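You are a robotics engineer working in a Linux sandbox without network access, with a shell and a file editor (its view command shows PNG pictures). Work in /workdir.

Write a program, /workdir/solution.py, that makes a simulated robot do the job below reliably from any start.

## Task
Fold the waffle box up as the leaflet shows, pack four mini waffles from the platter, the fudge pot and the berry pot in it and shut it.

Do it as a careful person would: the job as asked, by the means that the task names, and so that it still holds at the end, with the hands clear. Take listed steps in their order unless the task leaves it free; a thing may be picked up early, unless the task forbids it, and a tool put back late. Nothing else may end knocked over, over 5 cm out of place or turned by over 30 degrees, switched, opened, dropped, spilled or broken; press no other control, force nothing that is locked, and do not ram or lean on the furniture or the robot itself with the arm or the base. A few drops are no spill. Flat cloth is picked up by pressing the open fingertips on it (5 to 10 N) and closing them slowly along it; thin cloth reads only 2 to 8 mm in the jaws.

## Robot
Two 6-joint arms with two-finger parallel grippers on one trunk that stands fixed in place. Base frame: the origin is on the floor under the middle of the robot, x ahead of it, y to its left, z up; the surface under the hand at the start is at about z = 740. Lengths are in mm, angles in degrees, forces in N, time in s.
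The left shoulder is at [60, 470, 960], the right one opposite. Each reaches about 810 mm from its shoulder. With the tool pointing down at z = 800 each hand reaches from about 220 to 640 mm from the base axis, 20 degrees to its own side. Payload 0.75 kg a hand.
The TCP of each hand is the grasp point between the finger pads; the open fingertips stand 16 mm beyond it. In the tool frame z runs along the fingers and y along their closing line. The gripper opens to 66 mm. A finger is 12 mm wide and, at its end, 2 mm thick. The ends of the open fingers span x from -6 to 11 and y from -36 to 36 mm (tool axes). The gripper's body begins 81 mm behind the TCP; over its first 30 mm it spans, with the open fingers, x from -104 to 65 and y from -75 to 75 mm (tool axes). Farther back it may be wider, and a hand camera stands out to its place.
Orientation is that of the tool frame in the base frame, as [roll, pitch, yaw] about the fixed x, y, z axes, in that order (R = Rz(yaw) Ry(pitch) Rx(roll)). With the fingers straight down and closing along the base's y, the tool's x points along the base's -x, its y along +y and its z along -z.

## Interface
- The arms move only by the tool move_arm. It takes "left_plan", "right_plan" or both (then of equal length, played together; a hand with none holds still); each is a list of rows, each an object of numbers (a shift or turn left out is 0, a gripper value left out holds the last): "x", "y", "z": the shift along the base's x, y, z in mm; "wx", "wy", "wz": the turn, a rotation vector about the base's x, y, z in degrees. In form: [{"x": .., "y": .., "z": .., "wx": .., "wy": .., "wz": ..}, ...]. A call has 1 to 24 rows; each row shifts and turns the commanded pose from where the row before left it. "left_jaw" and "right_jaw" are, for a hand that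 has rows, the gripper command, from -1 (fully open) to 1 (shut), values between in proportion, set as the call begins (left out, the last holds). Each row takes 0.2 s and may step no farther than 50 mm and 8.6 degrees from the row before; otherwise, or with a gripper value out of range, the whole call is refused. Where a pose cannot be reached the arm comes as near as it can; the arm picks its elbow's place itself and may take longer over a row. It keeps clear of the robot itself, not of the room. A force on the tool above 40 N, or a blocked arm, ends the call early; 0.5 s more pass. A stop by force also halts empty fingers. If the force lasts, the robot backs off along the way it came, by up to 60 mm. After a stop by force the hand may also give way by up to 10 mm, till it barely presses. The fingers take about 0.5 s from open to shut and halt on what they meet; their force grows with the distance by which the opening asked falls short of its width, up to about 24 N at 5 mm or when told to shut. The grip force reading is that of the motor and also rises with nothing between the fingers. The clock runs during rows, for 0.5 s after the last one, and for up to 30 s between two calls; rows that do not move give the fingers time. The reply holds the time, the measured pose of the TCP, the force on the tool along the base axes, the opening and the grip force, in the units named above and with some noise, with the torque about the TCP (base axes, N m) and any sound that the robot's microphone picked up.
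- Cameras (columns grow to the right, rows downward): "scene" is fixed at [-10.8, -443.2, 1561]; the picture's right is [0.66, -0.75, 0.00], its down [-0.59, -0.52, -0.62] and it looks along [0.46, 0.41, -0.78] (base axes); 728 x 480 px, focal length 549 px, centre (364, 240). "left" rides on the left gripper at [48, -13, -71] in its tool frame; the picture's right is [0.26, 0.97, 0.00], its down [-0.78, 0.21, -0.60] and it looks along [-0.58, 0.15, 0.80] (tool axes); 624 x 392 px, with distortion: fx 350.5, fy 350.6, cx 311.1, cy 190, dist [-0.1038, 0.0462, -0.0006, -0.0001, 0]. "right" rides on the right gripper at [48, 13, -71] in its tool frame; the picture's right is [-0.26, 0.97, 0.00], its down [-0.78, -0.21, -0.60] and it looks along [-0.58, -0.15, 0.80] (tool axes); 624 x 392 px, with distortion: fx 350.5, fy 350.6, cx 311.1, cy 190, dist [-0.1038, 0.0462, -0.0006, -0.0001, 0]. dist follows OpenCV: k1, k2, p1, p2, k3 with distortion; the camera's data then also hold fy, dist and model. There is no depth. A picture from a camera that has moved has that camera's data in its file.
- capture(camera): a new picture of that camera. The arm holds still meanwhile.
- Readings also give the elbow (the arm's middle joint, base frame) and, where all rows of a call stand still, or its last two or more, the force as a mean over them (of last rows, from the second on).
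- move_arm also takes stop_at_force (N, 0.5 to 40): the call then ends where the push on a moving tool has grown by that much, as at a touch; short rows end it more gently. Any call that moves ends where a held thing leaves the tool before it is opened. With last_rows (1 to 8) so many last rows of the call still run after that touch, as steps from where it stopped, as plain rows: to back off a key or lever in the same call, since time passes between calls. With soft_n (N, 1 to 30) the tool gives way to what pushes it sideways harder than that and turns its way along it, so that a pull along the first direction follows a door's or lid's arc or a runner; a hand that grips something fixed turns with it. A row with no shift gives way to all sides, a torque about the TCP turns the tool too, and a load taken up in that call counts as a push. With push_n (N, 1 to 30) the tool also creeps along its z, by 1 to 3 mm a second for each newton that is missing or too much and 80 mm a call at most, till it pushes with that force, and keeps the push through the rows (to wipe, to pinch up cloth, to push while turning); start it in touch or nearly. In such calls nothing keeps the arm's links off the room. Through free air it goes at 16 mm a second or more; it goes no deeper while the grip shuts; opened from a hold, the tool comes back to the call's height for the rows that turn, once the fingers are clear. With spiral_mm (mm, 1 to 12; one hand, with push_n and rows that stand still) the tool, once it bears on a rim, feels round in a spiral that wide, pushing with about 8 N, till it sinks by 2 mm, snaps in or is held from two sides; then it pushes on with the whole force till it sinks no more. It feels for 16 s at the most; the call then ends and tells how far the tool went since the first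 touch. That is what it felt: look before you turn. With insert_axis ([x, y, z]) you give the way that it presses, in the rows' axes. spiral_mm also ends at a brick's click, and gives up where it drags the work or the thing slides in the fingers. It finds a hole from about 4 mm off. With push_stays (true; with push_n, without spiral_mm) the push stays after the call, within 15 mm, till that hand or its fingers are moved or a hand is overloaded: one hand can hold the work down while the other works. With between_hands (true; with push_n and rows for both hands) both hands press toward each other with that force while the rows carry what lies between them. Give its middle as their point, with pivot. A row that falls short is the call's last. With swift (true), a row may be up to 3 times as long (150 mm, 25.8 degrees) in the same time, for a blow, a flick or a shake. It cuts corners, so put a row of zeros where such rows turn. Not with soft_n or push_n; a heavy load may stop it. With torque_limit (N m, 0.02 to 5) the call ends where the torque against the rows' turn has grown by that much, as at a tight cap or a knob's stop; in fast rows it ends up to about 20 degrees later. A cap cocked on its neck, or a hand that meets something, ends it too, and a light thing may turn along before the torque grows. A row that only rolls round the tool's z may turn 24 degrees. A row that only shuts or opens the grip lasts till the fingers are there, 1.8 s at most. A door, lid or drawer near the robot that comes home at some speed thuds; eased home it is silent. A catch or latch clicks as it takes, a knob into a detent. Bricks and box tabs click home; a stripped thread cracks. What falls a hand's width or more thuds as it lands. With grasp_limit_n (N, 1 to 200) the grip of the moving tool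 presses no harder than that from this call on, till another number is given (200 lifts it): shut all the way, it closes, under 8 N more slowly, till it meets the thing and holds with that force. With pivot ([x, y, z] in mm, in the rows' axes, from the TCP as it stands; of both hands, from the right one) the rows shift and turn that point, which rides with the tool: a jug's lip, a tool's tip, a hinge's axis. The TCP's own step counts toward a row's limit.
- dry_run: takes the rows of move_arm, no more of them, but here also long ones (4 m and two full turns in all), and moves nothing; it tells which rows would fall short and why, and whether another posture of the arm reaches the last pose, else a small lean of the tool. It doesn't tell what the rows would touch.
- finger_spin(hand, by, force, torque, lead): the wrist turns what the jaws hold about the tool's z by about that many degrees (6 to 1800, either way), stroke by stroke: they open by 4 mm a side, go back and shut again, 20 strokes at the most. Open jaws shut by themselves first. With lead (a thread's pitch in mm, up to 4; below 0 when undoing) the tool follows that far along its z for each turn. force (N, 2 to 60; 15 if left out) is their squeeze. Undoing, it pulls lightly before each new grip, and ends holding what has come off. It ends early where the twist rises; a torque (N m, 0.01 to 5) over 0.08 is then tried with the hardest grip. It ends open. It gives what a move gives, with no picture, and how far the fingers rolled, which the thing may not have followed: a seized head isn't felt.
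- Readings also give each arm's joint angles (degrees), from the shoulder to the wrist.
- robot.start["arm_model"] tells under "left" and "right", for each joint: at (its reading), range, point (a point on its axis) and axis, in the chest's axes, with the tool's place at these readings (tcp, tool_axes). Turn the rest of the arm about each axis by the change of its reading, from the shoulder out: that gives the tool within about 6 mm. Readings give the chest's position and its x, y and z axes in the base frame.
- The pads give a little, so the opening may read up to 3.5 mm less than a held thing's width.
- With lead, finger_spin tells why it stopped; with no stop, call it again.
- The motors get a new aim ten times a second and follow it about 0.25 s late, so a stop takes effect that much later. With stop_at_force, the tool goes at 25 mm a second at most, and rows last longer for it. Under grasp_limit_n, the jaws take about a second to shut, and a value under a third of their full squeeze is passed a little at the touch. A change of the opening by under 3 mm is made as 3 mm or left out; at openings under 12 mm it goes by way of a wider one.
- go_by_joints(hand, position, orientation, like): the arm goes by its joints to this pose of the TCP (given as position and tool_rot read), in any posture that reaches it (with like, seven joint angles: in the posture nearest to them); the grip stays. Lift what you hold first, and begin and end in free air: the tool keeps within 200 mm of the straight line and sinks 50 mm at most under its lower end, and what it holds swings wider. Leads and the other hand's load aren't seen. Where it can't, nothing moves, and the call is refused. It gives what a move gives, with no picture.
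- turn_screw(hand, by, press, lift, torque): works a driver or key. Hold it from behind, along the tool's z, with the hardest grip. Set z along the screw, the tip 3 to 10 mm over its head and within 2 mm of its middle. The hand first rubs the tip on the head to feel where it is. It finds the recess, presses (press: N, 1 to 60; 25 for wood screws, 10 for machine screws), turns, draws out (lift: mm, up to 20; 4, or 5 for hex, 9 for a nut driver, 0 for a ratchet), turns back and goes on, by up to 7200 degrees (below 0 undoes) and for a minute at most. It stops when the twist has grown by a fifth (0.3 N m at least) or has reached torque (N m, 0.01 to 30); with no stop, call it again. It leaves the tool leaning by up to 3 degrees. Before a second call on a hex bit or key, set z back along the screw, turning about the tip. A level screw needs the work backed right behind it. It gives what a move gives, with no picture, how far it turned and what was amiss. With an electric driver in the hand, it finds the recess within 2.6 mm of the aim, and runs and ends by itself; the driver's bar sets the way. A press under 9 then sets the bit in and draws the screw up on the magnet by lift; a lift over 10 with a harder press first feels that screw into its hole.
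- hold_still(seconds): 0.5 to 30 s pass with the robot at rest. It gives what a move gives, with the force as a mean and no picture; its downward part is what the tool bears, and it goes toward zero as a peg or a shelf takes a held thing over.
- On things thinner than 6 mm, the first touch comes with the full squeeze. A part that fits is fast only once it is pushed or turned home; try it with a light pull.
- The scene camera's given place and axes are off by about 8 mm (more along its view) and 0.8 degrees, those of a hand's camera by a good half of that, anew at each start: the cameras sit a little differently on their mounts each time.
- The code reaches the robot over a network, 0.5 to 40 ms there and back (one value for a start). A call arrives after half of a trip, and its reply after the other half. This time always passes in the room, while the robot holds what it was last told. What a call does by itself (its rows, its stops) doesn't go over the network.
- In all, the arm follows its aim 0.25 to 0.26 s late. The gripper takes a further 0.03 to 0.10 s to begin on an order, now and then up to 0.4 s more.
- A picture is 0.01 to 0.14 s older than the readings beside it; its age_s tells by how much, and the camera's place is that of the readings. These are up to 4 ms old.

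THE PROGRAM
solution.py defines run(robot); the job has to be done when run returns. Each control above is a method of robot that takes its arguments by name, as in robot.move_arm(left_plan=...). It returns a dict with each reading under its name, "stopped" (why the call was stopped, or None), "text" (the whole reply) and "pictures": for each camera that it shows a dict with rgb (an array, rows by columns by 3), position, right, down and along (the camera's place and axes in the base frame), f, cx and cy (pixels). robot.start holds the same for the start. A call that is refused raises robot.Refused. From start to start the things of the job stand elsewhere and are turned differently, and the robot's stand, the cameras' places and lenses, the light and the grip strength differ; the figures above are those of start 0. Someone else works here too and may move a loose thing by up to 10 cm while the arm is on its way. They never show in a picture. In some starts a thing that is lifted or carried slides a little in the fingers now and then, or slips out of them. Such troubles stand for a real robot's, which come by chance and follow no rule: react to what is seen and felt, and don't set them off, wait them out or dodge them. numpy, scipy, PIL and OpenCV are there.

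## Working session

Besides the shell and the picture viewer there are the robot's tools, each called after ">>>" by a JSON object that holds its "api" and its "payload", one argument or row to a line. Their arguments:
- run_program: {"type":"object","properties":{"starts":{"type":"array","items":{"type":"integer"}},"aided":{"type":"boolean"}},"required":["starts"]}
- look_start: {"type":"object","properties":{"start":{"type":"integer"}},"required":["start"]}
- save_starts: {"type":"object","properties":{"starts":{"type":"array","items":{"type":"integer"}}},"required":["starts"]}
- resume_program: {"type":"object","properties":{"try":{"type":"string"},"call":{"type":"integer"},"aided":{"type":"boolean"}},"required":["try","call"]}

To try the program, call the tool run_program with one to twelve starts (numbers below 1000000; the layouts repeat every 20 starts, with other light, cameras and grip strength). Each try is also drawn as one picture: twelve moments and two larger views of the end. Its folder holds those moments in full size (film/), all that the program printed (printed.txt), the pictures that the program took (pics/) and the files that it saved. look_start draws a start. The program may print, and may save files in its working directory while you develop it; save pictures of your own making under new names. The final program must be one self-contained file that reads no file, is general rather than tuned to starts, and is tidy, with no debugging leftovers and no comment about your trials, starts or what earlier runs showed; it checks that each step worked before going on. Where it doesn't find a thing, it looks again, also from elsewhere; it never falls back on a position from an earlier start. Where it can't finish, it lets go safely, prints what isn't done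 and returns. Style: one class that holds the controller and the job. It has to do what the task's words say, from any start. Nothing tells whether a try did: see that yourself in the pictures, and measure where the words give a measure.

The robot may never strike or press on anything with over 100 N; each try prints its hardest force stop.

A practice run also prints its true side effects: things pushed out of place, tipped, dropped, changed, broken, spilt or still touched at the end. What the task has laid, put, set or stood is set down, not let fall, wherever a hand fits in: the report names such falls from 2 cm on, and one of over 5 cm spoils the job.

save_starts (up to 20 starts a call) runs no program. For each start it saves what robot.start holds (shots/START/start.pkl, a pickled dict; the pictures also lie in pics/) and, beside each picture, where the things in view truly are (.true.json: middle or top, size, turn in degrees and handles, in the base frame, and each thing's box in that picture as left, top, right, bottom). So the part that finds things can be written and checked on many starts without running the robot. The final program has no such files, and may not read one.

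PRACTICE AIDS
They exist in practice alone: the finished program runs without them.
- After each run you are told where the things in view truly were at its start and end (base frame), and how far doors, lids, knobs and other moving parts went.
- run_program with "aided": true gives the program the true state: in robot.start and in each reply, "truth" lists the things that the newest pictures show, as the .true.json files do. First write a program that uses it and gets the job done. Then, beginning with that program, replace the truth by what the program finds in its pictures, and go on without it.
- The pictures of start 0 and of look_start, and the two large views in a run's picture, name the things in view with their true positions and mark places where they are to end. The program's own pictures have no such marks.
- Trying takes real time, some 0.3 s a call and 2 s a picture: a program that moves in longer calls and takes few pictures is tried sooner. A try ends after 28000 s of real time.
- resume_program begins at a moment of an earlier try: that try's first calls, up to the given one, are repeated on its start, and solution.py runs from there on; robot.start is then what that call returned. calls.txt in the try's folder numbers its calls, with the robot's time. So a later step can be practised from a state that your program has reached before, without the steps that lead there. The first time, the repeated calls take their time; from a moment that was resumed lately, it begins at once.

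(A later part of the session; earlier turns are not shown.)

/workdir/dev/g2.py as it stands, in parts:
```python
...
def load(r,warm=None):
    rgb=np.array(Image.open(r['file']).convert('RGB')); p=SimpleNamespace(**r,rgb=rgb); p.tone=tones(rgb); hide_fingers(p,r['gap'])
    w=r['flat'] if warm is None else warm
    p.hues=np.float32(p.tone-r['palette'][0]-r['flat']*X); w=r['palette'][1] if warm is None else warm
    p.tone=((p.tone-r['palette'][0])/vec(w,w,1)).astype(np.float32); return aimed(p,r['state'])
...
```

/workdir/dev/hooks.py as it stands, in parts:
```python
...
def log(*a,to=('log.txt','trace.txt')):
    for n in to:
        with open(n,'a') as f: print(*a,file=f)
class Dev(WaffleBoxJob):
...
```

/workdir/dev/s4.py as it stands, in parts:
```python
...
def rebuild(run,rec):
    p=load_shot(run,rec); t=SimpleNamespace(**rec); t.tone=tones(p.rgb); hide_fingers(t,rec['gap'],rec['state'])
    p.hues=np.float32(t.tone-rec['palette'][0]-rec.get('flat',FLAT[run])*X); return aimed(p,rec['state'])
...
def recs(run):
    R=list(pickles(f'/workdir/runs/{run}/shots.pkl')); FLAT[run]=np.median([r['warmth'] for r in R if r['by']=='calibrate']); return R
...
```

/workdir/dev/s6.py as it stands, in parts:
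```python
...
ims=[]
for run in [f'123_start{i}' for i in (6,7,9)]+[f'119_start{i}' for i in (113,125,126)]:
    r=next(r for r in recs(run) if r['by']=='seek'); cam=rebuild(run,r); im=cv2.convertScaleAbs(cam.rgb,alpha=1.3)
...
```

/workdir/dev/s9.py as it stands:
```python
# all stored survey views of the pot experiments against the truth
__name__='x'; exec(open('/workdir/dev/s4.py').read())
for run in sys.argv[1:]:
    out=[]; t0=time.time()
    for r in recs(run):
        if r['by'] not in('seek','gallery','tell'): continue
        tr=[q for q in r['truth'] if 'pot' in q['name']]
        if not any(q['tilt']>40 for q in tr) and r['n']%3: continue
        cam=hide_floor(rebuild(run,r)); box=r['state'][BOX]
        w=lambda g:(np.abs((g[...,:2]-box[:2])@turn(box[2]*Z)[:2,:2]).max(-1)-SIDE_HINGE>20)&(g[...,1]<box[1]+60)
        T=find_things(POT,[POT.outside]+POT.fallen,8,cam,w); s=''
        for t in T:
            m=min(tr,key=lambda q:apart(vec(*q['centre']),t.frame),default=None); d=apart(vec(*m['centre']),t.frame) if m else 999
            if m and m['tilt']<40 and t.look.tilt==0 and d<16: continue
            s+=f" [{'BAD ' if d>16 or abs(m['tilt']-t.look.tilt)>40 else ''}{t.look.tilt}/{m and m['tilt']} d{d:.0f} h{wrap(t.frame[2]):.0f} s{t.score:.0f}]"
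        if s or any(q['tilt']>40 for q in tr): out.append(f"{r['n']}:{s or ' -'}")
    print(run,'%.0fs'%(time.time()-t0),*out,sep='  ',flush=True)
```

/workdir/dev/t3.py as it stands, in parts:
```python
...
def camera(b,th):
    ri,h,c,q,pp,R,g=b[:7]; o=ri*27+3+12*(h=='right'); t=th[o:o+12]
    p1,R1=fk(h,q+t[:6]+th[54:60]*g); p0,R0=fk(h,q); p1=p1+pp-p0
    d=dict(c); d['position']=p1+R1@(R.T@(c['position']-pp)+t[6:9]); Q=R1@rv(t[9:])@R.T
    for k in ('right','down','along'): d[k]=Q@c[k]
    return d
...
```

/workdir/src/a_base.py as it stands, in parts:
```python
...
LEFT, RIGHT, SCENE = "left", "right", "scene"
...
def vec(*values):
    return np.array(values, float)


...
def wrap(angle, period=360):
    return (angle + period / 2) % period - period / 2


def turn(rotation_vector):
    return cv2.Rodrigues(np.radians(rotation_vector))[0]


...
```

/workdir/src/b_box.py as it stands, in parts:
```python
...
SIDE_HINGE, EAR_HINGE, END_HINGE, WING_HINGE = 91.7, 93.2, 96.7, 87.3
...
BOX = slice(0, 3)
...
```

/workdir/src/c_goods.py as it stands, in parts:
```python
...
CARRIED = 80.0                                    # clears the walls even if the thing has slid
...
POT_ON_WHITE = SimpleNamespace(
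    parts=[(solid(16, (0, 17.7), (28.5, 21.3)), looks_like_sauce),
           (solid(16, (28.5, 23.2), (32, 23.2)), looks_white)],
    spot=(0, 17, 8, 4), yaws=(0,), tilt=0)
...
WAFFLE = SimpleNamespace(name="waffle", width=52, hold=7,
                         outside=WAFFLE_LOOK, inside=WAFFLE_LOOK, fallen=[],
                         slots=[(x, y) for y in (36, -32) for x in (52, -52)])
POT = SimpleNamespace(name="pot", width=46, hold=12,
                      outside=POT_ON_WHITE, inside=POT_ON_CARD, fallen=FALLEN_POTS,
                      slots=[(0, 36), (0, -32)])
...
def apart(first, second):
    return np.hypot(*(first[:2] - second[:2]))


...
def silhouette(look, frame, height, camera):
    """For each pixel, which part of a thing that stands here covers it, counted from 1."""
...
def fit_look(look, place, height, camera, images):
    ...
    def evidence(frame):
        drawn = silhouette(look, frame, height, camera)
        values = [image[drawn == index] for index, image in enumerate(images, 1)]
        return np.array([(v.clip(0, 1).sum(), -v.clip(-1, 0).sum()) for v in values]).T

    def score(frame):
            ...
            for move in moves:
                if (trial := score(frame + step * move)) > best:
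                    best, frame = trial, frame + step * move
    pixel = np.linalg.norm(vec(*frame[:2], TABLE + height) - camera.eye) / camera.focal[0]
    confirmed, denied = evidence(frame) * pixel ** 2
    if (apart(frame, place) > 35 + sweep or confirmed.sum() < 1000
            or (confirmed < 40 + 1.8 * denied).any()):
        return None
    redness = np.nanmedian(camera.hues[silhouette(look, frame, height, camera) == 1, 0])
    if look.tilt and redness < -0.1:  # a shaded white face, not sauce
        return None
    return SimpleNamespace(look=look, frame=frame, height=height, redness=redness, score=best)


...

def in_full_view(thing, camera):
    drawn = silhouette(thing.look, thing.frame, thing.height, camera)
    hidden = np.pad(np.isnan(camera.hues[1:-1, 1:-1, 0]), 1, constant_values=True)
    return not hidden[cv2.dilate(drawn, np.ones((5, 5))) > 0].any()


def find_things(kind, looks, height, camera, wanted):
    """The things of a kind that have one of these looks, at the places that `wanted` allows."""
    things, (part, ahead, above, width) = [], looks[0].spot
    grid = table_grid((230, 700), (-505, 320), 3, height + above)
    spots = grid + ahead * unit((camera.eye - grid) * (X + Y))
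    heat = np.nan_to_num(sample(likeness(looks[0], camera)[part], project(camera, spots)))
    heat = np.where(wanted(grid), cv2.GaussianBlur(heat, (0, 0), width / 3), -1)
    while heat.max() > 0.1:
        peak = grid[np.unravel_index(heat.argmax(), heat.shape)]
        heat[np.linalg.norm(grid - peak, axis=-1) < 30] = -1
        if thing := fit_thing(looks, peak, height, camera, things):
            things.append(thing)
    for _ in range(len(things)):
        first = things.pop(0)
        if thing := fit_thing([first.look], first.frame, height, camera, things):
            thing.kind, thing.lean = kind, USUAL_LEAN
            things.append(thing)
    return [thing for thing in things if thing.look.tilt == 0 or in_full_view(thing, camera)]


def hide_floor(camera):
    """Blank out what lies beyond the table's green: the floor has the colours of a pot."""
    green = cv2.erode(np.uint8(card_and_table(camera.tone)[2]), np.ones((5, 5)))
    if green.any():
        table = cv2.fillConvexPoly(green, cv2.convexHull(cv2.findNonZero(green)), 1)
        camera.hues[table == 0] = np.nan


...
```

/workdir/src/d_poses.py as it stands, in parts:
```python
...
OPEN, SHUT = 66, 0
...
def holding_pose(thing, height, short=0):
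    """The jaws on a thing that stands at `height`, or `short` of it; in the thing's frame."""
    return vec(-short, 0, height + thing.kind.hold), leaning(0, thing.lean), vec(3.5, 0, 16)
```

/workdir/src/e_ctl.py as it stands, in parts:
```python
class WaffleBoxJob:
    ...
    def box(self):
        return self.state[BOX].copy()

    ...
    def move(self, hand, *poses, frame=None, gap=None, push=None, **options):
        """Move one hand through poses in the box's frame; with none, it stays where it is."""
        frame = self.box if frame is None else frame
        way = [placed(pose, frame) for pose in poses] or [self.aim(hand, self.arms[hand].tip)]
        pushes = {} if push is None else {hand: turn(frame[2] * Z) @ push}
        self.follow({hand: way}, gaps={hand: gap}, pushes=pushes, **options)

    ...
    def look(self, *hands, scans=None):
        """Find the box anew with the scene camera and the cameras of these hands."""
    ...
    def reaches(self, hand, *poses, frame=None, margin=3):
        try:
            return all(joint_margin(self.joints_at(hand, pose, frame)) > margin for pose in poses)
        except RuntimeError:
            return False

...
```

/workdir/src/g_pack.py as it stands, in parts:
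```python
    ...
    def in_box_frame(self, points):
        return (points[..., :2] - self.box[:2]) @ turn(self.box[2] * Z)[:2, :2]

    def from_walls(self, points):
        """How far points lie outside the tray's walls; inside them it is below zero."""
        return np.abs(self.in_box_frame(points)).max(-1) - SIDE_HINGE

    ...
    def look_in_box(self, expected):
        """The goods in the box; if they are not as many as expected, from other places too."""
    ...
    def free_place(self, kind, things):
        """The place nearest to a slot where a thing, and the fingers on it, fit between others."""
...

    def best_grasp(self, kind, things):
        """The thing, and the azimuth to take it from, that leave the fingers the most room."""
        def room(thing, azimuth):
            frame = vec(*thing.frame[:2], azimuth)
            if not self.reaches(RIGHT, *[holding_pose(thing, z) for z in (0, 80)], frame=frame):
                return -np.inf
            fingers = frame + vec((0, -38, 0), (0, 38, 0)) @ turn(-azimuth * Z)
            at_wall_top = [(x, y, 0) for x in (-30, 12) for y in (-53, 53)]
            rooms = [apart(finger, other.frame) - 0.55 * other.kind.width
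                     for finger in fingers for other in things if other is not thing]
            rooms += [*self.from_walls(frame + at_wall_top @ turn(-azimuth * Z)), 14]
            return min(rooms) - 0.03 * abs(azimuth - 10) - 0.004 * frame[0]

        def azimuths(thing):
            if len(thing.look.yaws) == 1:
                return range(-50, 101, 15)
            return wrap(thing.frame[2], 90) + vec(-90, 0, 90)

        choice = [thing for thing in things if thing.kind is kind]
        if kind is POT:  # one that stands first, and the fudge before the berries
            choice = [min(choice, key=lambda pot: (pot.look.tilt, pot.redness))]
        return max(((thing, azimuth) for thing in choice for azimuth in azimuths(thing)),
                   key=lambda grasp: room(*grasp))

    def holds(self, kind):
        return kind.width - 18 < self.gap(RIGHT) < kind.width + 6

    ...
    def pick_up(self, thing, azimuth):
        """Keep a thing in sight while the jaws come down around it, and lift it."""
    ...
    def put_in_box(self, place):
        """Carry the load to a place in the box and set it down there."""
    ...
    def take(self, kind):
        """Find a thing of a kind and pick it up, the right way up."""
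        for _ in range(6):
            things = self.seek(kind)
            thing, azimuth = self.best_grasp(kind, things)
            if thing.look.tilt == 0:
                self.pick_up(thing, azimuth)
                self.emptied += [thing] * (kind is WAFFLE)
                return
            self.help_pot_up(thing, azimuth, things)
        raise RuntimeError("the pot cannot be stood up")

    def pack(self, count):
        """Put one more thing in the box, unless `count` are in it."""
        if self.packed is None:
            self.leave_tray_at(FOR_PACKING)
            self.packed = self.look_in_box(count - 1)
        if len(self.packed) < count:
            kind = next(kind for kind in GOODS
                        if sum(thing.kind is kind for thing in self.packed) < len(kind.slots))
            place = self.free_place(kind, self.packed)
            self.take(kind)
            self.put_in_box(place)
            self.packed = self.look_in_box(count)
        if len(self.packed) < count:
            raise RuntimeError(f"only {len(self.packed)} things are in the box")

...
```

```bash
cd /workdir; python3 - <<'E'
def sub(f,a,b,n=1):
    s=open(f).read(); assert s.count(a)>=1,(f,a); assert n==0 or s.count(a)==n,(f,a,s.count(a)); open(f,'w').write(s.replace(a,b))
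c='src/c_goods.py'
sub(c,'''    redness = np.nanmedian(camera.hues[silhouette(look, frame, height, camera) == 1, 0])
    if look.tilt and redness < -0.1:  # a shaded white face, not sauce
        return None
    return SimpleNamespace(look=look, frame=frame, height=height, redness=redness, score=best)
''','''    drawn = silhouette(look, frame, height, camera)
    hues = [np.nanmedian(camera.hues[drawn == part + 1], 0) for part in range(len(images))]
    return SimpleNamespace(look=look, frame=frame, height=height, redness=hues[0][0], score=best, contrast=hues[-1][2] - hues[0][2])
''')
sub('dev/s9.py',"s{t.score:.0f}]","s{t.score:.0f} c{t.contrast:.2f} r{t.redness:.2f}]")
sub('dev/s9.py',"if not any(q['tilt']>40 for q in tr) and r['n']%3: continue","if not any(q['tilt']>40 for q in tr) and r['eye'][1]>-430: continue")
sub('dev/s9.py',"""if s or any(q['tilt']>40 for q in tr): out""","if s: out")
E
(python3 dev/s9.py 125_start11 125_start2 125_start5 123_start6 123_start5 123_start0 123_start1 > /tmp/a.txt 2>&1 &  python3 dev/s9.py 125_start7 125_start1 123_start2 123_start7 123_start3 123_start9 > /tmp/b.txt 2>&1; wait); cat /tmp/a.txt /tmp/b.txt | sed -E 's/ d[0-9] h-?[0-9]+ s[0-9]+//g'
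```

```text
125_start11  52s  413: [79/80 c0.72 r0.64]  415: [79/80 c0.71 r0.63]  453: [79/80 c0.72 r0.62]  489: [79/80 c0.82 r0.31]  524: [79/80 c0.68 r0.66]  577: [79/80 c0.59 r0.55]  737: [79/80 c0.78 r0.73]  843: [180/180 c0.55 r0.66]  889: [79/80 c0.56 r0.54]
125_start2  52s  410: [79/80 c0.54 r0.62]  412: [79/80 c0.54 r0.63]  451: [79/80 c0.59 r0.52]  682: [79/80 c0.86 r0.36]  699: [79/80 c0.74 r0.64]  716: [79/80 c1.02 r0.45]
125_start5  69s  432: [79/80 c0.75 r0.56]  434: [79/80 c0.74 r0.54]  470: [79/80 c0.73 r0.52]  505: [79/80 c0.83 r0.33] [BAD 79/80 d269 h118 s256 c0.55 r-0.26]  540: [79/80 c0.65 r0.52]  784: [79/80 c0.84 r0.80]  833: [180/180 c0.61 r0.91]  835: [180/180 c0.60 r0.90]  870: [180/180 c0.60 r0.90]  915: [79/80 c0.54 r0.60]  967: [BAD 79/0 d400 h115 s272 c0.55 r-0.26]
123_start6  37s  288: [BAD 79/0 d196 h125 s375 c0.85 r-0.25]  326: [79/80 c0.78 r0.82]  328: [79/80 c0.73 r0.76]  330: [79/80 d10 h131 s2163 c0.77 r0.70]  334: [BAD 79/0 d192 h120 s343 c0.64 r-0.25]  340: [79/80 c0.73 r0.62]  348: [79/80 c0.77 r0.80]
123_start5  55s  285: [BAD 79/0 d265 h25 s841 c0.16 r-0.21] [BAD 79/0 d186 h119 s573 c0.44 r-0.19]  323: [79/80 c0.72 r0.09]  325: [79/80 c0.70 r0.10]  329: [79/80 c0.68 r0.09]  331: [BAD 79/0 d262 h94 s772 c0.16 r-0.21] [BAD 79/0 d183 h120 s547 c0.39 r-0.19]  337: [79/80 c0.73 r0.05]  345: [79/80 c0.71 r0.09]
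123_start0  10s
123_start1  6s
125_start7  152s  414: [79/80 c0.66 r0.78]  416: [79/80 c0.65 r0.76]  431: [79/80 c0.66 r0.77]  448: [79/80 c0.67 r0.77]  500: [79/80 c0.44 r0.47]  948: [79/80 c0.75 r0.41]  1050: [180/180 c0.62 r0.92]  1085: [180/180 c0.62 r0.93]  1131: [79/80 c0.61 r0.65]
125_start1  32s  469: [79/80 c0.58 r0.48]  627: [79/80 c0.79 r0.67]  629: [79/80 c0.81 r0.68]  679: [180/180 c0.58 r0.67]  681: [180/180 c0.57 r0.66]  727: [79/80 c0.58 r0.49]
123_start2  31s  344: [79/80 c0.80 r0.03]  346: [79/80 c0.78 r0.01]  350: [79/80 c0.81 r0.02]  354: [79/80 c0.73 r0.02]  358: [79/80 c0.69 r-0.02]  360: [79/80 c0.81 r0.04]  412: [79/80 c0.73 r0.04]
123_start7  15s
123_start3  38s
123_start9  4s
```

```bash
cd /workdir; python3 - <<'E'
def sub(f,a,b,n=1):
    s=open(f).read(); assert s.count(a)>=1,(f,a); assert n==0 or s.count(a)==n,(f,a,s.count(a)); open(f,'w').write(s.replace(a,b))
c='src/c_goods.py'
sub(c,'''    drawn = silhouette(look, frame, height, camera)
    hues = [np.nanmedian(camera.hues[drawn == part + 1], 0) for part in range(len(images))]
    return SimpleNamespace(look=look, frame=frame, height=height, redness=hues[0][0], score=best, contrast=hues[-1][2] - hues[0][2])
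''','''    redness = np.nanmedian(camera.hues[silhouette(look, frame, height, camera) == 1, 0])
    return SimpleNamespace(look=look, frame=frame, height=height, redness=redness, score=best)
''')
sub(c,'''def in_full_view(thing, camera):
    drawn = silhouette(thing.look, thing.frame, thing.height, camera)
    hidden = np.pad(np.isnan(camera.hues[1:-1, 1:-1, 0]), 1, constant_values=True)
    return not hidden[cv2.dilate(drawn, np.ones((5, 5))) > 0].any()
''','''def is_credible(thing, camera):
    """White in the shade can pass for a pot, and a fallen pot is misread if partly hidden."""
    drawn, bright = silhouette(thing.look, thing.frame, thing.height, camera), camera.hues[..., 2]
    if thing.look is POT_ON_WHITE:
        return np.nanmedian(bright[drawn == 2]) > np.nanmedian(bright[drawn == 1]) + 0.15
    if thing.look.tilt:
        hidden = np.pad(np.isnan(bright[1:-1, 1:-1]), 1, constant_values=True)
        return thing.redness > -0.1 and not hidden[cv2.dilate(drawn, np.ones((5, 5))) > 0].any()
    return True
''')
sub(c,"if thing.look.tilt == 0 or in_full_view(thing, camera)]","if is_credible(thing, camera)]")
sub('dev/s9.py',"s{t.score:.0f} c{t.contrast:.2f} r{t.redness:.2f}]","s{t.score:.0f}]")
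E
(python3 dev/s9.py 125_start5 123_start6 123_start5 > /tmp/a.txt 2>&1 &  python3 dev/s4.py $(cd runs; ls -d 119_*) > /tmp/b.txt 2>&1; wait); cat /tmp/a.txt | sed -E 's/ d[0-9] h-?[0-9]+ s[0-9]+//g'; awk '{print $1,$2,$3,$4,$5,$6}' /tmp/b.txt | sed 's/119_start//' | tr '\n' ';'
```

```text
125_start5  70s  432: [79/80]  434: [79/80]  470: [79/80]  505: [79/80]  540: [79/80]  784: [79/80]  833: [180/180]  835: [180/180]  870: [180/180]  915: [79/80]
123_start6  40s  326: [79/80]  328: [79/80]  330: [79/80 d10 h131 s2163]  340: [79/80]  348: [79/80]
123_start5  57s  323: [79/80]  325: [79/80]  329: [79/80]  337: [79/80]  345: [79/80]
113 471 6 wwwwpp 207/0 267/0;113 527 5 wwwpp 200/0 275/0;113 584 4 wwpp 196/0 271/0;113 641 3 wpp 196/0 276/0;113 696 2 pp 211/0 273/0;113 753 1 p 269/0 1.3s;114 465 6 wwwwpp 334/0 310/0;114 521 5 wwwpp 341/0 303/0;114 578 4 wwpp 349/0 319/0;114 599 4 wwpp 336/0 313/132;114 656 3 wpp 349/0 300/134;114 712 2 pp 342/116 315/131;114 768 1 p 344/129 0.9s;119 501 6 wwwwpp 326/0 292/0;119 558 5 wwwpp 306/0 347/0;119 615 4 wwpp 297/0 339/0;119 670 3 wpp 299/0 348/155;119 728 2 pp 286/141 333/143;119 784 1 p 330/146 1.2s;120 454 6 wwwwpp 331/0 281/0;120 510 5 wwwpp 327/0 286/0;120 567 4 wwpp 333/0 286/0;120 623 3 wpp 335/0 279/135;120 679 2 pp 352/140 279/121;120 736 1 p 324/135 1.1s;124 472 6 wwwwpp 248/0 282/0;124 528 5 wwwpp 246/0 287/0;124 586 4 wwpp 245/0 283/0;124 643 3 wpp 244/0 283/145;124 700 2 pp 247/137 284/144;124 756 1 p 290/140 1.3s;125 465 6 wwwwpp 288/0 197/0;125 521 5 wwwpp 300/0 225/0;125 578 4 wwpp 303/0 232/0;125 634 3 wpp 300/0 211/0;125 690 2 pp 289/0 209/0;125 746 1 p 297/0 1.1s;126 489 6 wwwwpp 285/0 221/0;126 545 5 wwwpp 296/0 218/0;126 602 4 wwpp 289/0 210/0;126 660 3 wpp 288/0 197/0;126 718 2 pp 294/0 204/0;126 773 1 p 297/0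 0.9s;127 464 6 wwwwpp 347/0 304/0;127 522 5 wwwpp 346/0 300/0;127 580 4 wwpp 345/0 299/0;127 636 3 wpp 346/0 300/0;127 693 2 pp 344/0 297/0;127 719 2 pp 349/0 291/0;127 776 1 p 345/142 1.3s;128 526 6 wwwwpp 292/0 260/0;128 580 5 wwwpp 289/0 248/0;128 638 4 wwpp 266/0 287/0;128 659 4 wwpp 312/132 269/0;128 712 3 wpp 265/0 299/134;128 769 2 pp 261/139 300/133;128 826 1 p 309/136 1.1s;129 473 6 wwwwpp 350/0 289/0;129 530 5 wwwpp 349/0 273/0;129 587 4 wwpp 344/0 286/0;129 644 3 wpp 348/0 279/0;129 700 2 pp 345/0 270/0;129 756 1 p 341/0 1.2s;
```

```bash
cd /workdir; cp -r src /tmp/src_125b; python3 - <<'E'
def sub(f,a,b,n=1):
    s=open(f).read(); assert s.count(a)>=1,(f,a); assert n==0 or s.count(a)==n,(f,a,s.count(a)); open(f,'w').write(s.replace(a,b))
g='src/g_pack.py'
s=open(g).read()
a=s.index('    def best_grasp('); b=s.index('    def holds(')
s=s[:a]+'''    def finger_room(self, thing, azimuth, things):
        """How much room the walls and the other things leave the open fingers around a thing."""
        frame = vec(*thing.frame[:2], azimuth)
        if not self.reaches(RIGHT, *[holding_pose(thing, z) for z in (0, 80)], frame=frame):
            return -np.inf
        fingers = frame + vec((0, -38, 0), (0, 38, 0)) @ turn(-azimuth * Z)
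        at_wall_top = frame + [(x, y, 0) for x in (-30, 12) for y in (-53, 53)] @ turn(-azimuth * Z)
        rooms = [apart(finger, other.frame) - 0.55 * other.kind.width
                 for finger in fingers for other in things if other is not thing]
        return min(*rooms, *np.sign(self.from_walls(frame)) * self.from_walls(at_wall_top), 14)

    def best_grasp(self, choice, things):
        """The thing, and the azimuth to take it from, that leave the fingers the most room."""
        def merit(grasp):
            thing, azimuth = grasp
            return (self.finger_room(thing, azimuth, things)
                    - 0.03 * abs(azimuth - 10) - 0.004 * thing.frame[0])

        def azimuths(thing):
            if len(thing.look.yaws) == 1:
                return range(-50, 101, 15)
            return wrap(thing.frame[2], 90) + vec(-90, 0, 90)

        return max(((thing, azimuth) for thing in choice for azimuth in azimuths(thing)), key=merit)

'''+s[b:]
open(g,'w').write(s)
sub(g,'''            thing, azimuth = self.best_grasp(kind, things)
''','''            choice = [thing for thing in things if thing.kind is kind]
            if kind is POT:  # one that stands first, and the fudge before the berries
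                choice = [min(choice, key=lambda pot: (pot.look.tilt, pot.redness))]
            thing, azimuth = self.best_grasp(choice, things)
''')
sub(g,'''    def pack(self, count):
''','''    def set_right(self):
        """Take up what has slipped into the box, if the fingers fit, and set it in its place."""
        def astray(thing):
            return min(apart(self.in_box_frame(thing.frame), slot) for slot in thing.kind.slots)

        thing, azimuth = self.best_grasp([max(self.packed, key=astray)], self.packed)
        if self.finger_room(thing, azimuth, self.packed) > 0:
            others = [other for other in self.packed if other is not thing]
            place = self.free_place(thing.kind, others)
            self.pick_up(thing, azimuth)
            self.put_in_box(place)
            self.packed = self.look_in_box(len(self.packed))

    def pack(self, count):
''')
sub(g,'''            self.packed = self.look_in_box(count - 1)
''','''            self.packed = self.look_in_box(count - 1)
            if self.may_have_fallen and len(self.packed) == count and self.failures < 4:
                self.set_right()
''')
sub('src/c_goods.py','''    return np.hypot(*(first[:2] - second[:2]))''','''    return np.hypot(first[0] - second[0], first[1] - second[1])''')
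E
cat > dev/extra.py <<'E'
EXTRA={}
def staged(self,slot,plain=Dev.put_in_box):
    if not hasattr(self,'drops'):
        rng=np.random.default_rng(self.no); self.puts=0
        self.drops={int(rng.integers(1,5)):rng.uniform(0,1),int(rng.integers(5,7)):rng.uniform(0,1)}
    n=len(self.packed)+1
    if n in self.drops and self.from_walls(self.load.frame)>0:
        part=self.drops.pop(n); a=self.load.frame; b=self.box+turn(self.box[2]*Z)@slot
        ya=self.in_box_frame(a)[1]; y=-135+part*(slot[1]+135); mid=a+(b-a)*(y-ya)/(slot[1]-ya)
        self.move(RIGHT,holding_pose(self.load,CARRIED),frame=mid,speed=20)
        self.move(RIGHT,holding_pose(self.load,CARRIED),frame=b,speed=20,gap=OPEN,rows=3)
        log('  STAGED DROP',self.load.kind.name,'at',self.in_box_frame(mid),'slot',slot[:2])
    plain(self,slot)
Dev.put_in_box=staged
E
python3 dev/build.py dev; python3 - <<'E'
__name__='x'; exec(open('/workdir/dev/s4.py').read())
n=0
for run in ('125_start7','125_start5','125_start11','125_start2'):
    for r in recs(run):
        if r['by']=='seek' and r['eye'][1]<-500:
            cam=hide_floor(rebuild(run,r)); box=r['state'][BOX]
            w=lambda g:(np.abs((g[...,:2]-box[:2])@turn(box[2]*Z)[:2,:2]).max(-1)-SIDE_HINGE>20)&(g[...,1]<box[1]+60)
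            print(run,r['n'],[t.frame for t in find_things(WAFFLE,[WAFFLE.outside],8,cam,w)])
E
awk 'length>100' src/*.py
```

```text
2009 lines
125_start7 446 [array([ 388.5, -492. ,   -7. ])]
125_start7 500 [array([ 388., -491.,   -8.])]
125_start7 838 [array([ 442.5, -493. ,    5. ]), array([ 501. , -491.5,    2. ]), array([ 378.5, -491. ,    0. ]), array([ 554.5, -490.5,   -4. ])]
125_start7 948 [array([ 442.5, -492.5,    7. ]), array([ 502., -491.,    0.]), array([ 378., -491.,    0.]), array([ 554., -491.,   -2.])]
125_start7 1182 [array([ 388., -493.,  -12.])]
125_start5 505 [array([ 382.5, -496. ,  -12. ])]
125_start5 577 [array([ 504., -491.,    0.]), array([ 441.5, -493. ,   -1. ]), array([ 550.5, -492. ,   -2. ]), array([ 377.5, -494. ,   -2. ])]
125_start5 967 [array([ 384., -495.,  -10.])]
125_start11 489 [array([ 385., -496.,  -12.])]
125_start2 682 [array([ 385.5, -495. ,  -12. ])]
125_start2 716 [array([ 492., -493.,    8.]), array([ 548. , -492.5,   -1. ]), array([ 437., -493.,    2.]), array([ 380., -492.,    0.])]
```

>>> {"api": "run_program", "payload": {
  "starts": [130,131,132,133,134,135,136,137,138,139,140,141],
  "aided": true
}}

```text
start 130: the program ran to its end; ended at 1759 s after 992 calls; force stops 0; side effects: wx pot was dropped, not set down; fudge pot was let fall 8 cm into its place; picture: runs/126_start130/film.png
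truly, at the start (base frame, mm): waffle box middle [459.0, 1.0, 741.0], turned 1.0 degrees; mini waffle middle [436.0, -268.0, 758.0], turned -99.0 degrees; waffle box inside top [459.0, 2.0, 743.0], turned 1.0 degrees; mini waffle middle [340.0, -340.0, 758.0], turned -100.0 degrees; mini waffle middle [351.0, -257.0, 758.0], turned -95.0 degrees; mini waffle middle [425.0, -351.0, 758.0], turned -94.0 degrees; fudge pot middle [521.0, -279.0, 764.0], turned -88.0 degrees; berry pot middle [511.0, -362.0, 764.0], turned -108.0 degrees; waffle box left side middle [342.0, -2.0, 741.0], turned to 0.0 degrees (shut 90.0, open 0.0); waffle box left front ear middle [345.0, -124.0, 741.0], turned to -0.0 degrees (shut 90.0, open 0.0); waffle box left back ear middle [340.0, 120.0, 741.0], turned to 0.0 degrees (shut 90.0, open 0.0); waffle box front wall middle [462.0, -122.0, 741.0], turned to -0.0 degrees (shut 90.0, open 0.0); waffle box wall top middle [463.0, -151.0, 741.0], turned to -0.0 degrees (shut 90.0, open 0.0); waffle box inner wall middle [463.0, -179.0, 741.0], turned to 0.0 degrees (shut 90.0, open 0.0); waffle box back wall middle [457.0, 123.0, 741.0], turned to -0.0 degrees (shut 90.0, open 0.0); platter middle [430.0, -309.0, 744.0], turned -97.0 degrees
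truly, at the end (base frame, mm): waffle box middle [372.0, -25.0, 741.0], turned 3.0 degrees; mini waffle middle [423.0, 11.0, 753.0], turned -87.0 degrees; waffle box inside top [372.0, -23.0, 743.0], turned 3.0 degrees; mini waffle middle [321.0, 8.0, 753.0], turned -87.0 degrees; mini waffle middle [321.0, -61.0, 753.0], turned -177.0 degrees; mini waffle middle [427.0, -55.0, 753.0], turned -87.0 degrees; fudge pot middle [425.0, -191.0, 756.0], turned 100.0 degrees; berry pot middle [377.0, -57.0, 759.0], turned -116.0 degrees; waffle box lid flap middle [359.0, 256.0, 903.0], turned to 60.9 degrees (shut 90.0, open 0.0); waffle box lid middle [362.0, 185.0, 827.0], turned to -0.7 degrees (shut 90.0, open 0.0); platter middle [430.0, -309.0, 744.0], turned -97.0 degrees; waffle box left lid wing middle [276.0, 172.0, 845.0], turned to 90.2 degrees (shut 90.0, open 0.0); waffle box right lid wing middle [449.0, 180.0, 845.0], turned to 90.9 degrees (shut 90.0, open 0.0); waffle box wall top middle [377.0, -119.0, 793.0], turned to 87.0 degrees (shut 90.0, open 0.0); waffle box front wall middle [377.0, -122.0, 767.0], turned to 89.4 degrees (shut 90.0, open 0.0); waffle box inner wall middle [376.0, -115.0, 768.0], turned to 92.2 degrees (shut 90.0, open 0.0)
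truly, parts that move: waffle box left side turns from 90 (shut) to 0 (open) degrees: 0 at the start, 0 to 144.2 on the way, 90.5 at the end; waffle box left front ear turns from 90 (shut) to 0 (open) degrees: -0 at the start, -18.5 to 146.1 on the way, 89.6 at the end; waffle box left back ear turns from 90 (shut) to 0 (open) degrees: 0 at the start, -18.8 to 146.5 on the way, 87.4 at the end; waffle box front wall turns from 90 (shut) to 0 (open) degrees: -0 at the start, -0.2 to 90.4 on the way, 89.4 at the end; waffle box wall top turns from 90 (shut) to 0 (open) degrees: -0 at the start, -0 to 97.9 on the way, 87 at the end; waffle box inner wall turns from 90 (shut) to 0 (open) degrees: 0 at the start, -1.2 to 108.1 on the way, 92.2 at the end; waffle box back wall turns from 90 (shut) to 0 (open) degrees: -0 at the start, -0.7 to 37.5 on the way, 37.4 at the end; waffle box lid flap turns from 90 (shut) to 0 (open) degrees: 0 at the start, -28.4 to 104 on the way, 60.9 at the end
While trying to pack a waffle: the waffle is not in the jaws.
While trying to pack a pot: the pot is not in the jaws.
While trying to pack a pot: the pot is no longer where it was.
While trying to pack a pot: the pot is no longer where it was.
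While trying to pack a pot: the pot is no longer where it was.
While trying to pack a pot: the pot is no longer where it was.
While trying to pack a pot: the pot is no longer where it was.
While trying to pack a pot: the pot is no longer where it was.
GAVE UP 18 pack a pot

start 131: the program ran to its end; ended at 1734 s after 1028 calls; force stops 0; side effects: wx pot was dropped, not set down; berry pot was let fall 6 cm into its place; picture: runs/126_start131/film.png
truly, at the start (base frame, mm): waffle box middle [412.0, 48.0, 741.0], turned -7.0 degrees; mini waffle middle [353.0, -316.0, 758.0], turned -101.0 degrees; waffle box inside top [412.0, 50.0, 743.0], turned -7.0 degrees; mini waffle middle [449.0, -245.0, 758.0], turned -100.0 degrees; mini waffle middle [438.0, -328.0, 758.0], turned -95.0 degrees; mini waffle middle [364.0, -233.0, 758.0], turned -96.0 degrees; fudge pot middle [535.0, -256.0, 764.0], turned -89.0 degrees; berry pot middle [523.0, -339.0, 764.0], turned -109.0 degrees; platter middle [443.0, -286.0, 744.0], turned -98.0 degrees; waffle box left side middle [296.0, 63.0, 741.0], turned to 0.0 degrees (shut 90.0, open 0.0); waffle box left front ear middle [280.0, -58.0, 741.0], turned to -0.0 degrees (shut 90.0, open 0.0); waffle box front wall middle [396.0, -73.0, 741.0], turned to -0.0 degrees (shut 90.0, open 0.0); waffle box wall top middle [393.0, -102.0, 741.0], turned to -0.0 degrees (shut 90.0, open 0.0); waffle box inner wall middle [389.0, -130.0, 741.0], turned to 0.0 degrees (shut 90.0, open 0.0); waffle box left back ear middle [311.0, 184.0, 741.0], turned to 0.0 degrees (shut 90.0, open 0.0); waffle box back wall middle [428.0, 170.0, 741.0], turned to -0.0 degrees (shut 90.0, open 0.0)
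truly, at the end (base frame, mm): waffle box middle [369.0, -30.0, 741.0], turned 3.0 degrees; mini waffle middle [421.0, 8.0, 753.0], turned -86.0 degrees; waffle box inside top [369.0, -29.0, 743.0], turned 3.0 degrees; mini waffle middle [313.0, 2.0, 753.0], turned -87.0 degrees; mini waffle middle [424.0, -60.0, 753.0], turned -86.0 degrees; mini waffle middle [309.0, -62.0, 753.0], turned -92.0 degrees; fudge pot middle [371.0, 5.0, 759.0], turned -96.0 degrees; berry pot middle [362.0, -70.0, 759.0], turned 172.0 degrees; waffle box lid flap middle [355.0, 252.0, 901.0], turned to 61.0 degrees (shut 90.0, open 0.0); waffle box lid middle [358.0, 181.0, 826.0], turned to -0.9 degrees (shut 90.0, open 0.0); waffle box left lid wing middle [272.0, 167.0, 844.0], turned to 89.9 degrees (shut 90.0, open 0.0); waffle box right lid wing middle [446.0, 176.0, 844.0], turned to 89.3 degrees (shut 90.0, open 0.0); platter middle [443.0, -286.0, 744.0], turned -98.0 degrees; waffle box wall top middle [374.0, -124.0, 793.0], turned to 88.2 degrees (shut 90.0, open 0.0); waffle box front wall middle [374.0, -127.0, 767.0], turned to 89.4 degrees (shut 90.0, open 0.0); waffle box inner wall middle [374.0, -120.0, 768.0], turned to 91.0 degrees (shut 90.0, open 0.0)
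truly, parts that move: waffle box left side turns from 90 (shut) to 0 (open) degrees: 0 at the start, 0 to 143.8 on the way, 90.5 at the end; waffle box left front ear turns from 90 (shut) to 0 (open) degrees: -0 at the start, -17.5 to 147.5 on the way, 89.6 at the end; waffle box front wall turns from 90 (shut) to 0 (open) degrees: -0 at the start, -0.2 to 90.6 on the way, 89.4 at the end; waffle box wall top turns from 90 (shut) to 0 (open) degrees: -0 at the start, -0 to 98.5 on the way, 88.2 at the end; waffle box inner wall turns from 90 (shut) to 0 (open) degrees: 0 at the start, -1.4 to 101.5 on the way, 91 at the end; waffle box left back ear turns from 90 (shut) to 0 (open) degrees: 0 at the start, -17.8 to 146.7 on the way, 87.5 at the end; waffle box back wall turns from 90 (shut) to 0 (open) degrees: -0 at the start, -0.6 to 37 on the way, 37 at the end; waffle box left lid wing turns from 90 (shut) to 0 (open) degrees: 0 at the start, -2.1 to 150.3 on the way, 89.9 at the end
While trying to pack a waffle: the waffle is no longer where it was.
While trying to pack a waffle: the waffle is not in the jaws.
While trying to pack a pot: the pot is not in the jaws.
While trying to pack a pot: no pot is to be seen.
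While trying to pack a pot: no pot is to be seen.
While trying to pack a pot: no pot is to be seen.
While trying to pack a pot: no pot is to be seen.
While trying to pack a pot: no pot is to be seen.
GAVE UP 18 pack a pot

start 132: the program ran to its end; ended at 1769 s after 1056 calls; force stops 0; side effects: wx pot was dropped, not set down; wx waffle was dropped, not set down; mini waffle was let fall 8 cm into its place; fudge pot was let fall 6 cm into its place; picture: runs/126_start132/film.png
truly, at the start (base frame, mm): waffle box middle [449.0, 68.0, 741.0], turned -27.0 degrees; mini waffle middle [426.0, -326.0, 758.0], turned -93.0 degrees; waffle box inside top [449.0, 70.0, 743.0], turned -27.0 degrees; mini waffle middle [341.0, -316.0, 758.0], turned -99.0 degrees; mini waffle middle [350.0, -233.0, 758.0], turned -94.0 degrees; mini waffle middle [435.0, -242.0, 758.0], turned -98.0 degrees; fudge pot middle [521.0, -252.0, 764.0], turned -87.0 degrees; berry pot middle [512.0, -335.0, 764.0], turned -107.0 degrees; waffle box left front ear middle [288.0, 13.0, 741.0], turned to -0.0 degrees (shut 90.0, open 0.0); waffle box front wall middle [393.0, -41.0, 741.0], turned to -0.0 degrees (shut 90.0, open 0.0); waffle box wall top middle [379.0, -66.0, 741.0], turned to -0.0 degrees (shut 90.0, open 0.0); waffle box left side middle [345.0, 122.0, 741.0], turned to 0.0 degrees (shut 90.0, open 0.0); waffle box inner wall middle [366.0, -92.0, 741.0], turned to 0.0 degrees (shut 90.0, open 0.0); waffle box right front ear middle [496.0, -94.0, 741.0], turned to -0.0 degrees (shut 90.0, open 0.0); waffle box right side middle [553.0, 14.0, 741.0], turned to 0.0 degrees (shut 90.0, open 0.0); waffle box left back ear middle [400.0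, 230.0, 741.0], turned to 0.0 degrees (shut 90.0, open 0.0)
truly, at the end (base frame, mm): waffle box middle [378.0, -32.0, 741.0], turned 3.0 degrees; mini waffle middle [431.0, 8.0, 753.0], turned -86.0 degrees; waffle box inside top [377.0, -30.0, 743.0], turned 3.0 degrees; mini waffle middle [324.0, 3.0, 753.0], turned -89.0 degrees; mini waffle middle [431.0, -60.0, 753.0], turned -86.0 degrees; mini waffle middle [339.0, -93.0, 753.0], turned -93.0 degrees; fudge pot middle [366.0, -47.0, 763.0], turned -92.0 degrees; berry pot middle [378.0, 6.0, 759.0], turned -111.0 degrees; waffle box lid flap middle [363.0, 254.0, 898.0], turned to 60.4 degrees (shut 90.0, open 0.0); waffle box lid middle [367.0, 181.0, 824.0], turned to -1.0 degrees (shut 90.0, open 0.0); waffle box left lid wing middle [280.0, 168.0, 843.0], turned to 89.7 degrees (shut 90.0, open 0.0); platter middle [430.0, -284.0, 744.0], turned -96.0 degrees; waffle box right lid wing middle [454.0, 177.0, 843.0], turned to 90.6 degrees (shut 90.0, open 0.0); waffle box wall top middle [382.0, -125.0, 793.0], turned to 85.8 degrees (shut 90.0, open 0.0); waffle box front wall middle [383.0, -128.0, 767.0], turned to 89.5 degrees (shut 90.0, open 0.0); waffle box inner wall middle [382.0, -121.0, 768.0], turned to 93.3 degrees (shut 90.0, open 0.0)
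truly, parts that move: waffle box left front ear turns from 90 (shut) to 0 (open) degrees: -0 at the start, -19.4 to 147.1 on the way, 89.6 at the end; waffle box front wall turns from 90 (shut) to 0 (open) degrees: -0 at the start, -0.2 to 90.6 on the way, 89.5 at the end; waffle box wall top turns from 90 (shut) to 0 (open) degrees: -0 at the start, -0 to 97 on the way, 85.8 at the end; waffle box left side turns from 90 (shut) to 0 (open) degrees: 0 at the start, 0 to 144.5 on the way, 90.3 at the end; waffle box inner wall turns from 90 (shut) to 0 (open) degrees: 0 at the start, -0.2 to 108.7 on the way, 93.3 at the end; waffle box right front ear turns from 90 (shut) to 0 (open) degrees: -0 at the start, -20.3 to 145.9 on the way, 89.6 at the end; waffle box right side turns from 90 (shut) to 0 (open) degrees: 0 at the start, 0 to 144.9 on the way, 89.7 at the end; waffle box left back ear turns from 90 (shut) to 0 (open) degrees: 0 at the start, -19.7 to 146.5 on the way, 87.4 at the end
While trying to pack a waffle: the waffle is not in the jaws.
While trying to pack a pot: the pot is not in the jaws.
While trying to pack a pot: the pot is no longer where it was.
While trying to pack a pot: the pot meets something in the box.
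While trying to pack a pot: the pot meets something in the box.
While trying to pack a pot: the box has no room left for a pot.
While trying to pack a pot: the box has no room left for a pot.
While trying to pack a pot: the box has no room left for a pot.
While trying to pack a pot: the box has no room left for a pot.
While trying to pack a pot: the box has no room left for a pot.
While trying to pack a pot: the box has no room left for a pot.
GAVE UP 18 pack a pot

start 133: the program ran to its end; ended at 1715 s after 1002 calls; force stops 0; side effects: wx waffle was dropped, not set down; mini waffle was let fall 6 cm into its place; picture: runs/126_start133/film.png
truly, at the start (base frame, mm): waffle box middle [448.0, 97.0, 741.0], turned -8.0 degrees; mini waffle middle [378.0, -224.0, 758.0], turned -106.0 degrees; waffle box inside top [449.0, 99.0, 743.0], turned -8.0 degrees; mini waffle middle [460.0, -250.0, 758.0], turned -110.0 degrees; mini waffle middle [352.0, -304.0, 758.0], turned -111.0 degrees; mini waffle middle [434.0, -330.0, 758.0], turned -105.0 degrees; fudge pot middle [542.0, -277.0, 764.0], turned -99.0 degrees; berry pot middle [516.0, -357.0, 764.0], turned -119.0 degrees; waffle box left front ear middle [316.0, -9.0, 741.0], turned to -0.0 degrees (shut 90.0, open 0.0); platter middle [446.0, -290.0, 744.0], turned -108.0 degrees; waffle box left side middle [332.0, 112.0, 741.0], turned to 0.0 degrees (shut 90.0, open 0.0); waffle box front wall middle [432.0, -24.0, 741.0], turned to -0.0 degrees (shut 90.0, open 0.0); waffle box wall top middle [429.0, -53.0, 741.0], turned to -0.0 degrees (shut 90.0, open 0.0); waffle box inner wall middle [425.0, -81.0, 741.0], turned to 0.0 degrees (shut 90.0, open 0.0); waffle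 box left back ear middle [348.0, 233.0, 741.0], turned to 0.0 degrees (shut 90.0, open 0.0); waffle box right front ear middle [548.0, -40.0, 741.0], turned to -0.0 degrees (shut 90.0, open 0.0)
truly, at the end (base frame, mm): waffle box middle [372.0, -28.0, 741.0], turned 4.0 degrees; mini waffle middle [423.0, 12.0, 753.0], turned -86.0 degrees; waffle box inside top [371.0, -26.0, 743.0], turned 4.0 degrees; mini waffle middle [318.0, 5.0, 753.0], turned -86.0 degrees; mini waffle middle [424.0, -98.0, 768.0], turned 90.0 degrees; mini waffle middle [460.0, -251.0, 758.0], turned -109.0 degrees; fudge pot middle [542.0, -277.0, 764.0], turned -99.0 degrees; berry pot middle [516.0, -357.0, 764.0], turned -119.0 degrees; waffle box lid flap middle [353.0, 252.0, 904.0], turned to 60.8 degrees (shut 90.0, open 0.0); waffle box lid middle [358.0, 182.0, 828.0], turned to -0.7 degrees (shut 90.0, open 0.0); waffle box left lid wing middle [271.0, 167.0, 846.0], turned to 89.7 degrees (shut 90.0, open 0.0); platter middle [446.0, -290.0, 744.0], turned -108.0 degrees; waffle box right lid wing middle [445.0, 178.0, 846.0], turned to 90.6 degrees (shut 90.0, open 0.0); waffle box wall top middle [378.0, -121.0, 792.0], turned to 90.6 degrees (shut 90.0, open 0.0); waffle box front wall middle [378.0, -124.0, 767.0], turned to 89.4 degrees (shut 90.0, open 0.0); waffle box inner wall middle [377.0, -117.0, 767.0], turned to 88.5 degrees (shut 90.0, open 0.0)
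truly, parts that move: waffle box left front ear turns from 90 (shut) to 0 (open) degrees: -0 at the start, -19.4 to 146.4 on the way, 89.6 at the end; waffle box left side turns from 90 (shut) to 0 (open) degrees: 0 at the start, -0.1 to 144.6 on the way, 90.3 at the end; waffle box front wall turns from 90 (shut) to 0 (open) degrees: -0 at the start, -0.3 to 90.6 on the way, 89.4 at the end; waffle box wall top turns from 90 (shut) to 0 (open) degrees: -0 at the start, -0 to 98.2 on the way, 90.6 at the end; waffle box inner wall turns from 90 (shut) to 0 (open) degrees: 0 at the start, -1.3 to 103.5 on the way, 88.5 at the end; waffle box left back ear turns from 90 (shut) to 0 (open) degrees: 0 at the start, -19.8 to 146.8 on the way, 87.6 at the end; waffle box right front ear turns from 90 (shut) to 0 (open) degrees: -0 at the start, -19.8 to 147.1 on the way, 89.6 at the end; waffle box left lid wing turns from 90 (shut) to 0 (open) degrees: 0 at the start, -1.1 to 150 on the way, 89.7 at the end
While trying to pack a waffle: the waffle is not in the jaws.
While trying to pack a waffle: the waffle meets something in the box.
While trying to pack a waffle: the waffle meets something in the box.
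While trying to pack a waffle: the waffle meets something in the box.
While trying to pack a waffle: the waffle meets something in the box.
While trying to pack a waffle: the waffle meets something in the box.
GAVE UP 15 pack a waffle

start 134: the program ran to its end; ended at 1611 s after 864 calls; force stops 0; side effects: wx waffle was dropped, not set down; mini waffle was let fall 6 cm into its place; picture: runs/126_start134/film.png
truly, at the start (base frame, mm): waffle box middle [436.0, 101.0, 741.0], turned -7.0 degrees; mini waffle middle [437.0, -352.0, 758.0], turned -81.0 degrees; waffle box inside top [437.0, 102.0, 743.0], turned -7.0 degrees; mini waffle middle [521.0, -334.0, 758.0], turned -75.0 degrees; mini waffle middle [419.0, -270.0, 758.0], turned -76.0 degrees; mini waffle middle [503.0, -252.0, 758.0], turned -80.0 degrees; fudge pot middle [587.0, -234.0, 764.0], turned -69.0 degrees; berry pot middle [605.0, -316.0, 764.0], turned -89.0 degrees; platter middle [511.0, -293.0, 744.0], turned -78.0 degrees; waffle box left front ear middle [306.0, -7.0, 741.0], turned to -0.0 degrees (shut 90.0, open 0.0); waffle box left side middle [320.0, 115.0, 741.0], turned to 0.0 degrees (shut 90.0, open 0.0); waffle box front wall middle [422.0, -21.0, 741.0], turned to -0.0 degrees (shut 90.0, open 0.0); waffle box wall top middle [418.0, -49.0, 741.0], turned to -0.0 degrees (shut 90.0, open 0.0); waffle box inner wall middle [415.0, -78.0, 741.0], turned to 0.0 degrees (shut 90.0, open 0.0); waffle box left back ear middle [335.0, 236.0, 741.0], turned to 0.0 degrees (shut 90.0, open 0.0); waffle box back wall middle [451.0, 222.0, 741.0], turned to -0.0 degrees (shut 90.0, open 0.0)
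truly, at the end (base frame, mm): waffle box middle [362.0, -33.0, 741.0], turned 3.0 degrees; mini waffle middle [410.0, 4.0, 753.0], turned -87.0 degrees; waffle box inside top [362.0, -32.0, 743.0], turned 3.0 degrees; mini waffle middle [308.0, -1.0, 753.0], turned -87.0 degrees; mini waffle middle [417.0, -62.0, 753.0], turned -87.0 degrees; mini waffle middle [349.0, -99.0, 769.0], turned 83.0 degrees; fudge pot middle [587.0, -234.0, 764.0], turned -69.0 degrees; berry pot middle [605.0, -316.0, 764.0], turned -89.0 degrees; waffle box lid flap middle [346.0, 250.0, 899.0], turned to 60.7 degrees (shut 90.0, open 0.0); waffle box lid middle [350.0, 179.0, 825.0], turned to -0.7 degrees (shut 90.0, open 0.0); waffle box left lid wing middle [263.0, 165.0, 844.0], turned to 89.5 degrees (shut 90.0, open 0.0); waffle box right lid wing middle [437.0, 175.0, 844.0], turned to 90.8 degrees (shut 90.0, open 0.0); platter middle [511.0, -293.0, 744.0], turned -78.0 degrees; waffle box wall top middle [367.0, -127.0, 793.0], turned to 87.1 degrees (shut 90.0, open 0.0); waffle box front wall middle [367.0, -130.0, 767.0], turned to 89.4 degrees (shut 90.0, open 0.0); waffle box inner wall middle [367.0, -123.0, 768.0], turned to 92.1 degrees (shut 90.0, open 0.0)
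truly, parts that move: waffle box left front ear turns from 90 (shut) to 0 (open) degrees: -0 at the start, -18.4 to 145.9 on the way, 89.6 at the end; waffle box left side turns from 90 (shut) to 0 (open) degrees: 0 at the start, 0 to 144.2 on the way, 90.3 at the end; waffle box front wall turns from 90 (shut) to 0 (open) degrees: -0 at the start, -0.2 to 90.4 on the way, 89.4 at the end; waffle box wall top turns from 90 (shut) to 0 (open) degrees: -0 at the start, -0 to 98.2 on the way, 87.1 at the end; waffle box inner wall turns from 90 (shut) to 0 (open) degrees: 0 at the start, -1.2 to 103.8 on the way, 92.1 at the end; waffle box left back ear turns from 90 (shut) to 0 (open) degrees: 0 at the start, -18.8 to 146.9 on the way, 87.7 at the end; waffle box back wall turns from 90 (shut) to 0 (open) degrees: -0 at the start, -0.9 to 37.2 on the way, 36.4 at the end; waffle box left lid wing turns from 90 (shut) to 0 (open) degrees: 0 at the start, -5.2 to 149.8 on the way, 89.5 at the end
While trying to pack a waffle: the waffle is not in the jaws.
While trying to pack a waffle: no waffle is to be seen.
While trying to pack a waffle: no waffle is to be seen.
While trying to pack a waffle: no waffle is to be seen.
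While trying to pack a waffle: no waffle is to be seen.
While trying to pack a waffle: no waffle is to be seen.
GAVE UP 16 pack a waffle

start 135: the program ran to its end; ended at 1648 s after 903 calls; force stops 0; side effects: wx waffle was dropped, not set down; mini waffle was let fall 6 cm into its place; picture: runs/126_start135/film.png
truly, at the start (base frame, mm): waffle box middle [442.0, 75.0, 741.0], turned 2.0 degrees; mini waffle middle [392.0, -329.0, 758.0], turned -98.0 degrees; waffle box inside top [442.0, 77.0, 743.0], turned 2.0 degrees; mini waffle middle [477.0, -337.0, 758.0], turned -92.0 degrees; mini waffle middle [399.0, -245.0, 758.0], turned -93.0 degrees; mini waffle middle [485.0, -253.0, 758.0], turned -97.0 degrees; fudge pot middle [571.0, -261.0, 764.0], turned -86.0 degrees; berry pot middle [563.0, -345.0, 764.0], turned -106.0 degrees; platter middle [480.0, -295.0, 744.0], turned -95.0 degrees; waffle box left front ear middle [330.0, -52.0, 741.0], turned to -0.0 degrees (shut 90.0, open 0.0); waffle box left side middle [325.0, 70.0, 741.0], turned to 0.0 degrees (shut 90.0, open 0.0); waffle box front wall middle [446.0, -47.0, 741.0], turned to -0.0 degrees (shut 90.0, open 0.0); waffle box wall top middle [448.0, -76.0, 741.0], turned to -0.0 degrees (shut 90.0, open 0.0); waffle box inner wall middle [449.0, -105.0, 741.0], turned to 0.0 degrees (shut 90.0, open 0.0); waffle box left back ear middle [320.0, 192.0, 741.0], turned to 0.0 degrees (shut 90.0, open 0.0); waffle box back wall middle [437.0, 197.0, 741.0], turned to -0.0 degrees (shut 90.0, open 0.0)
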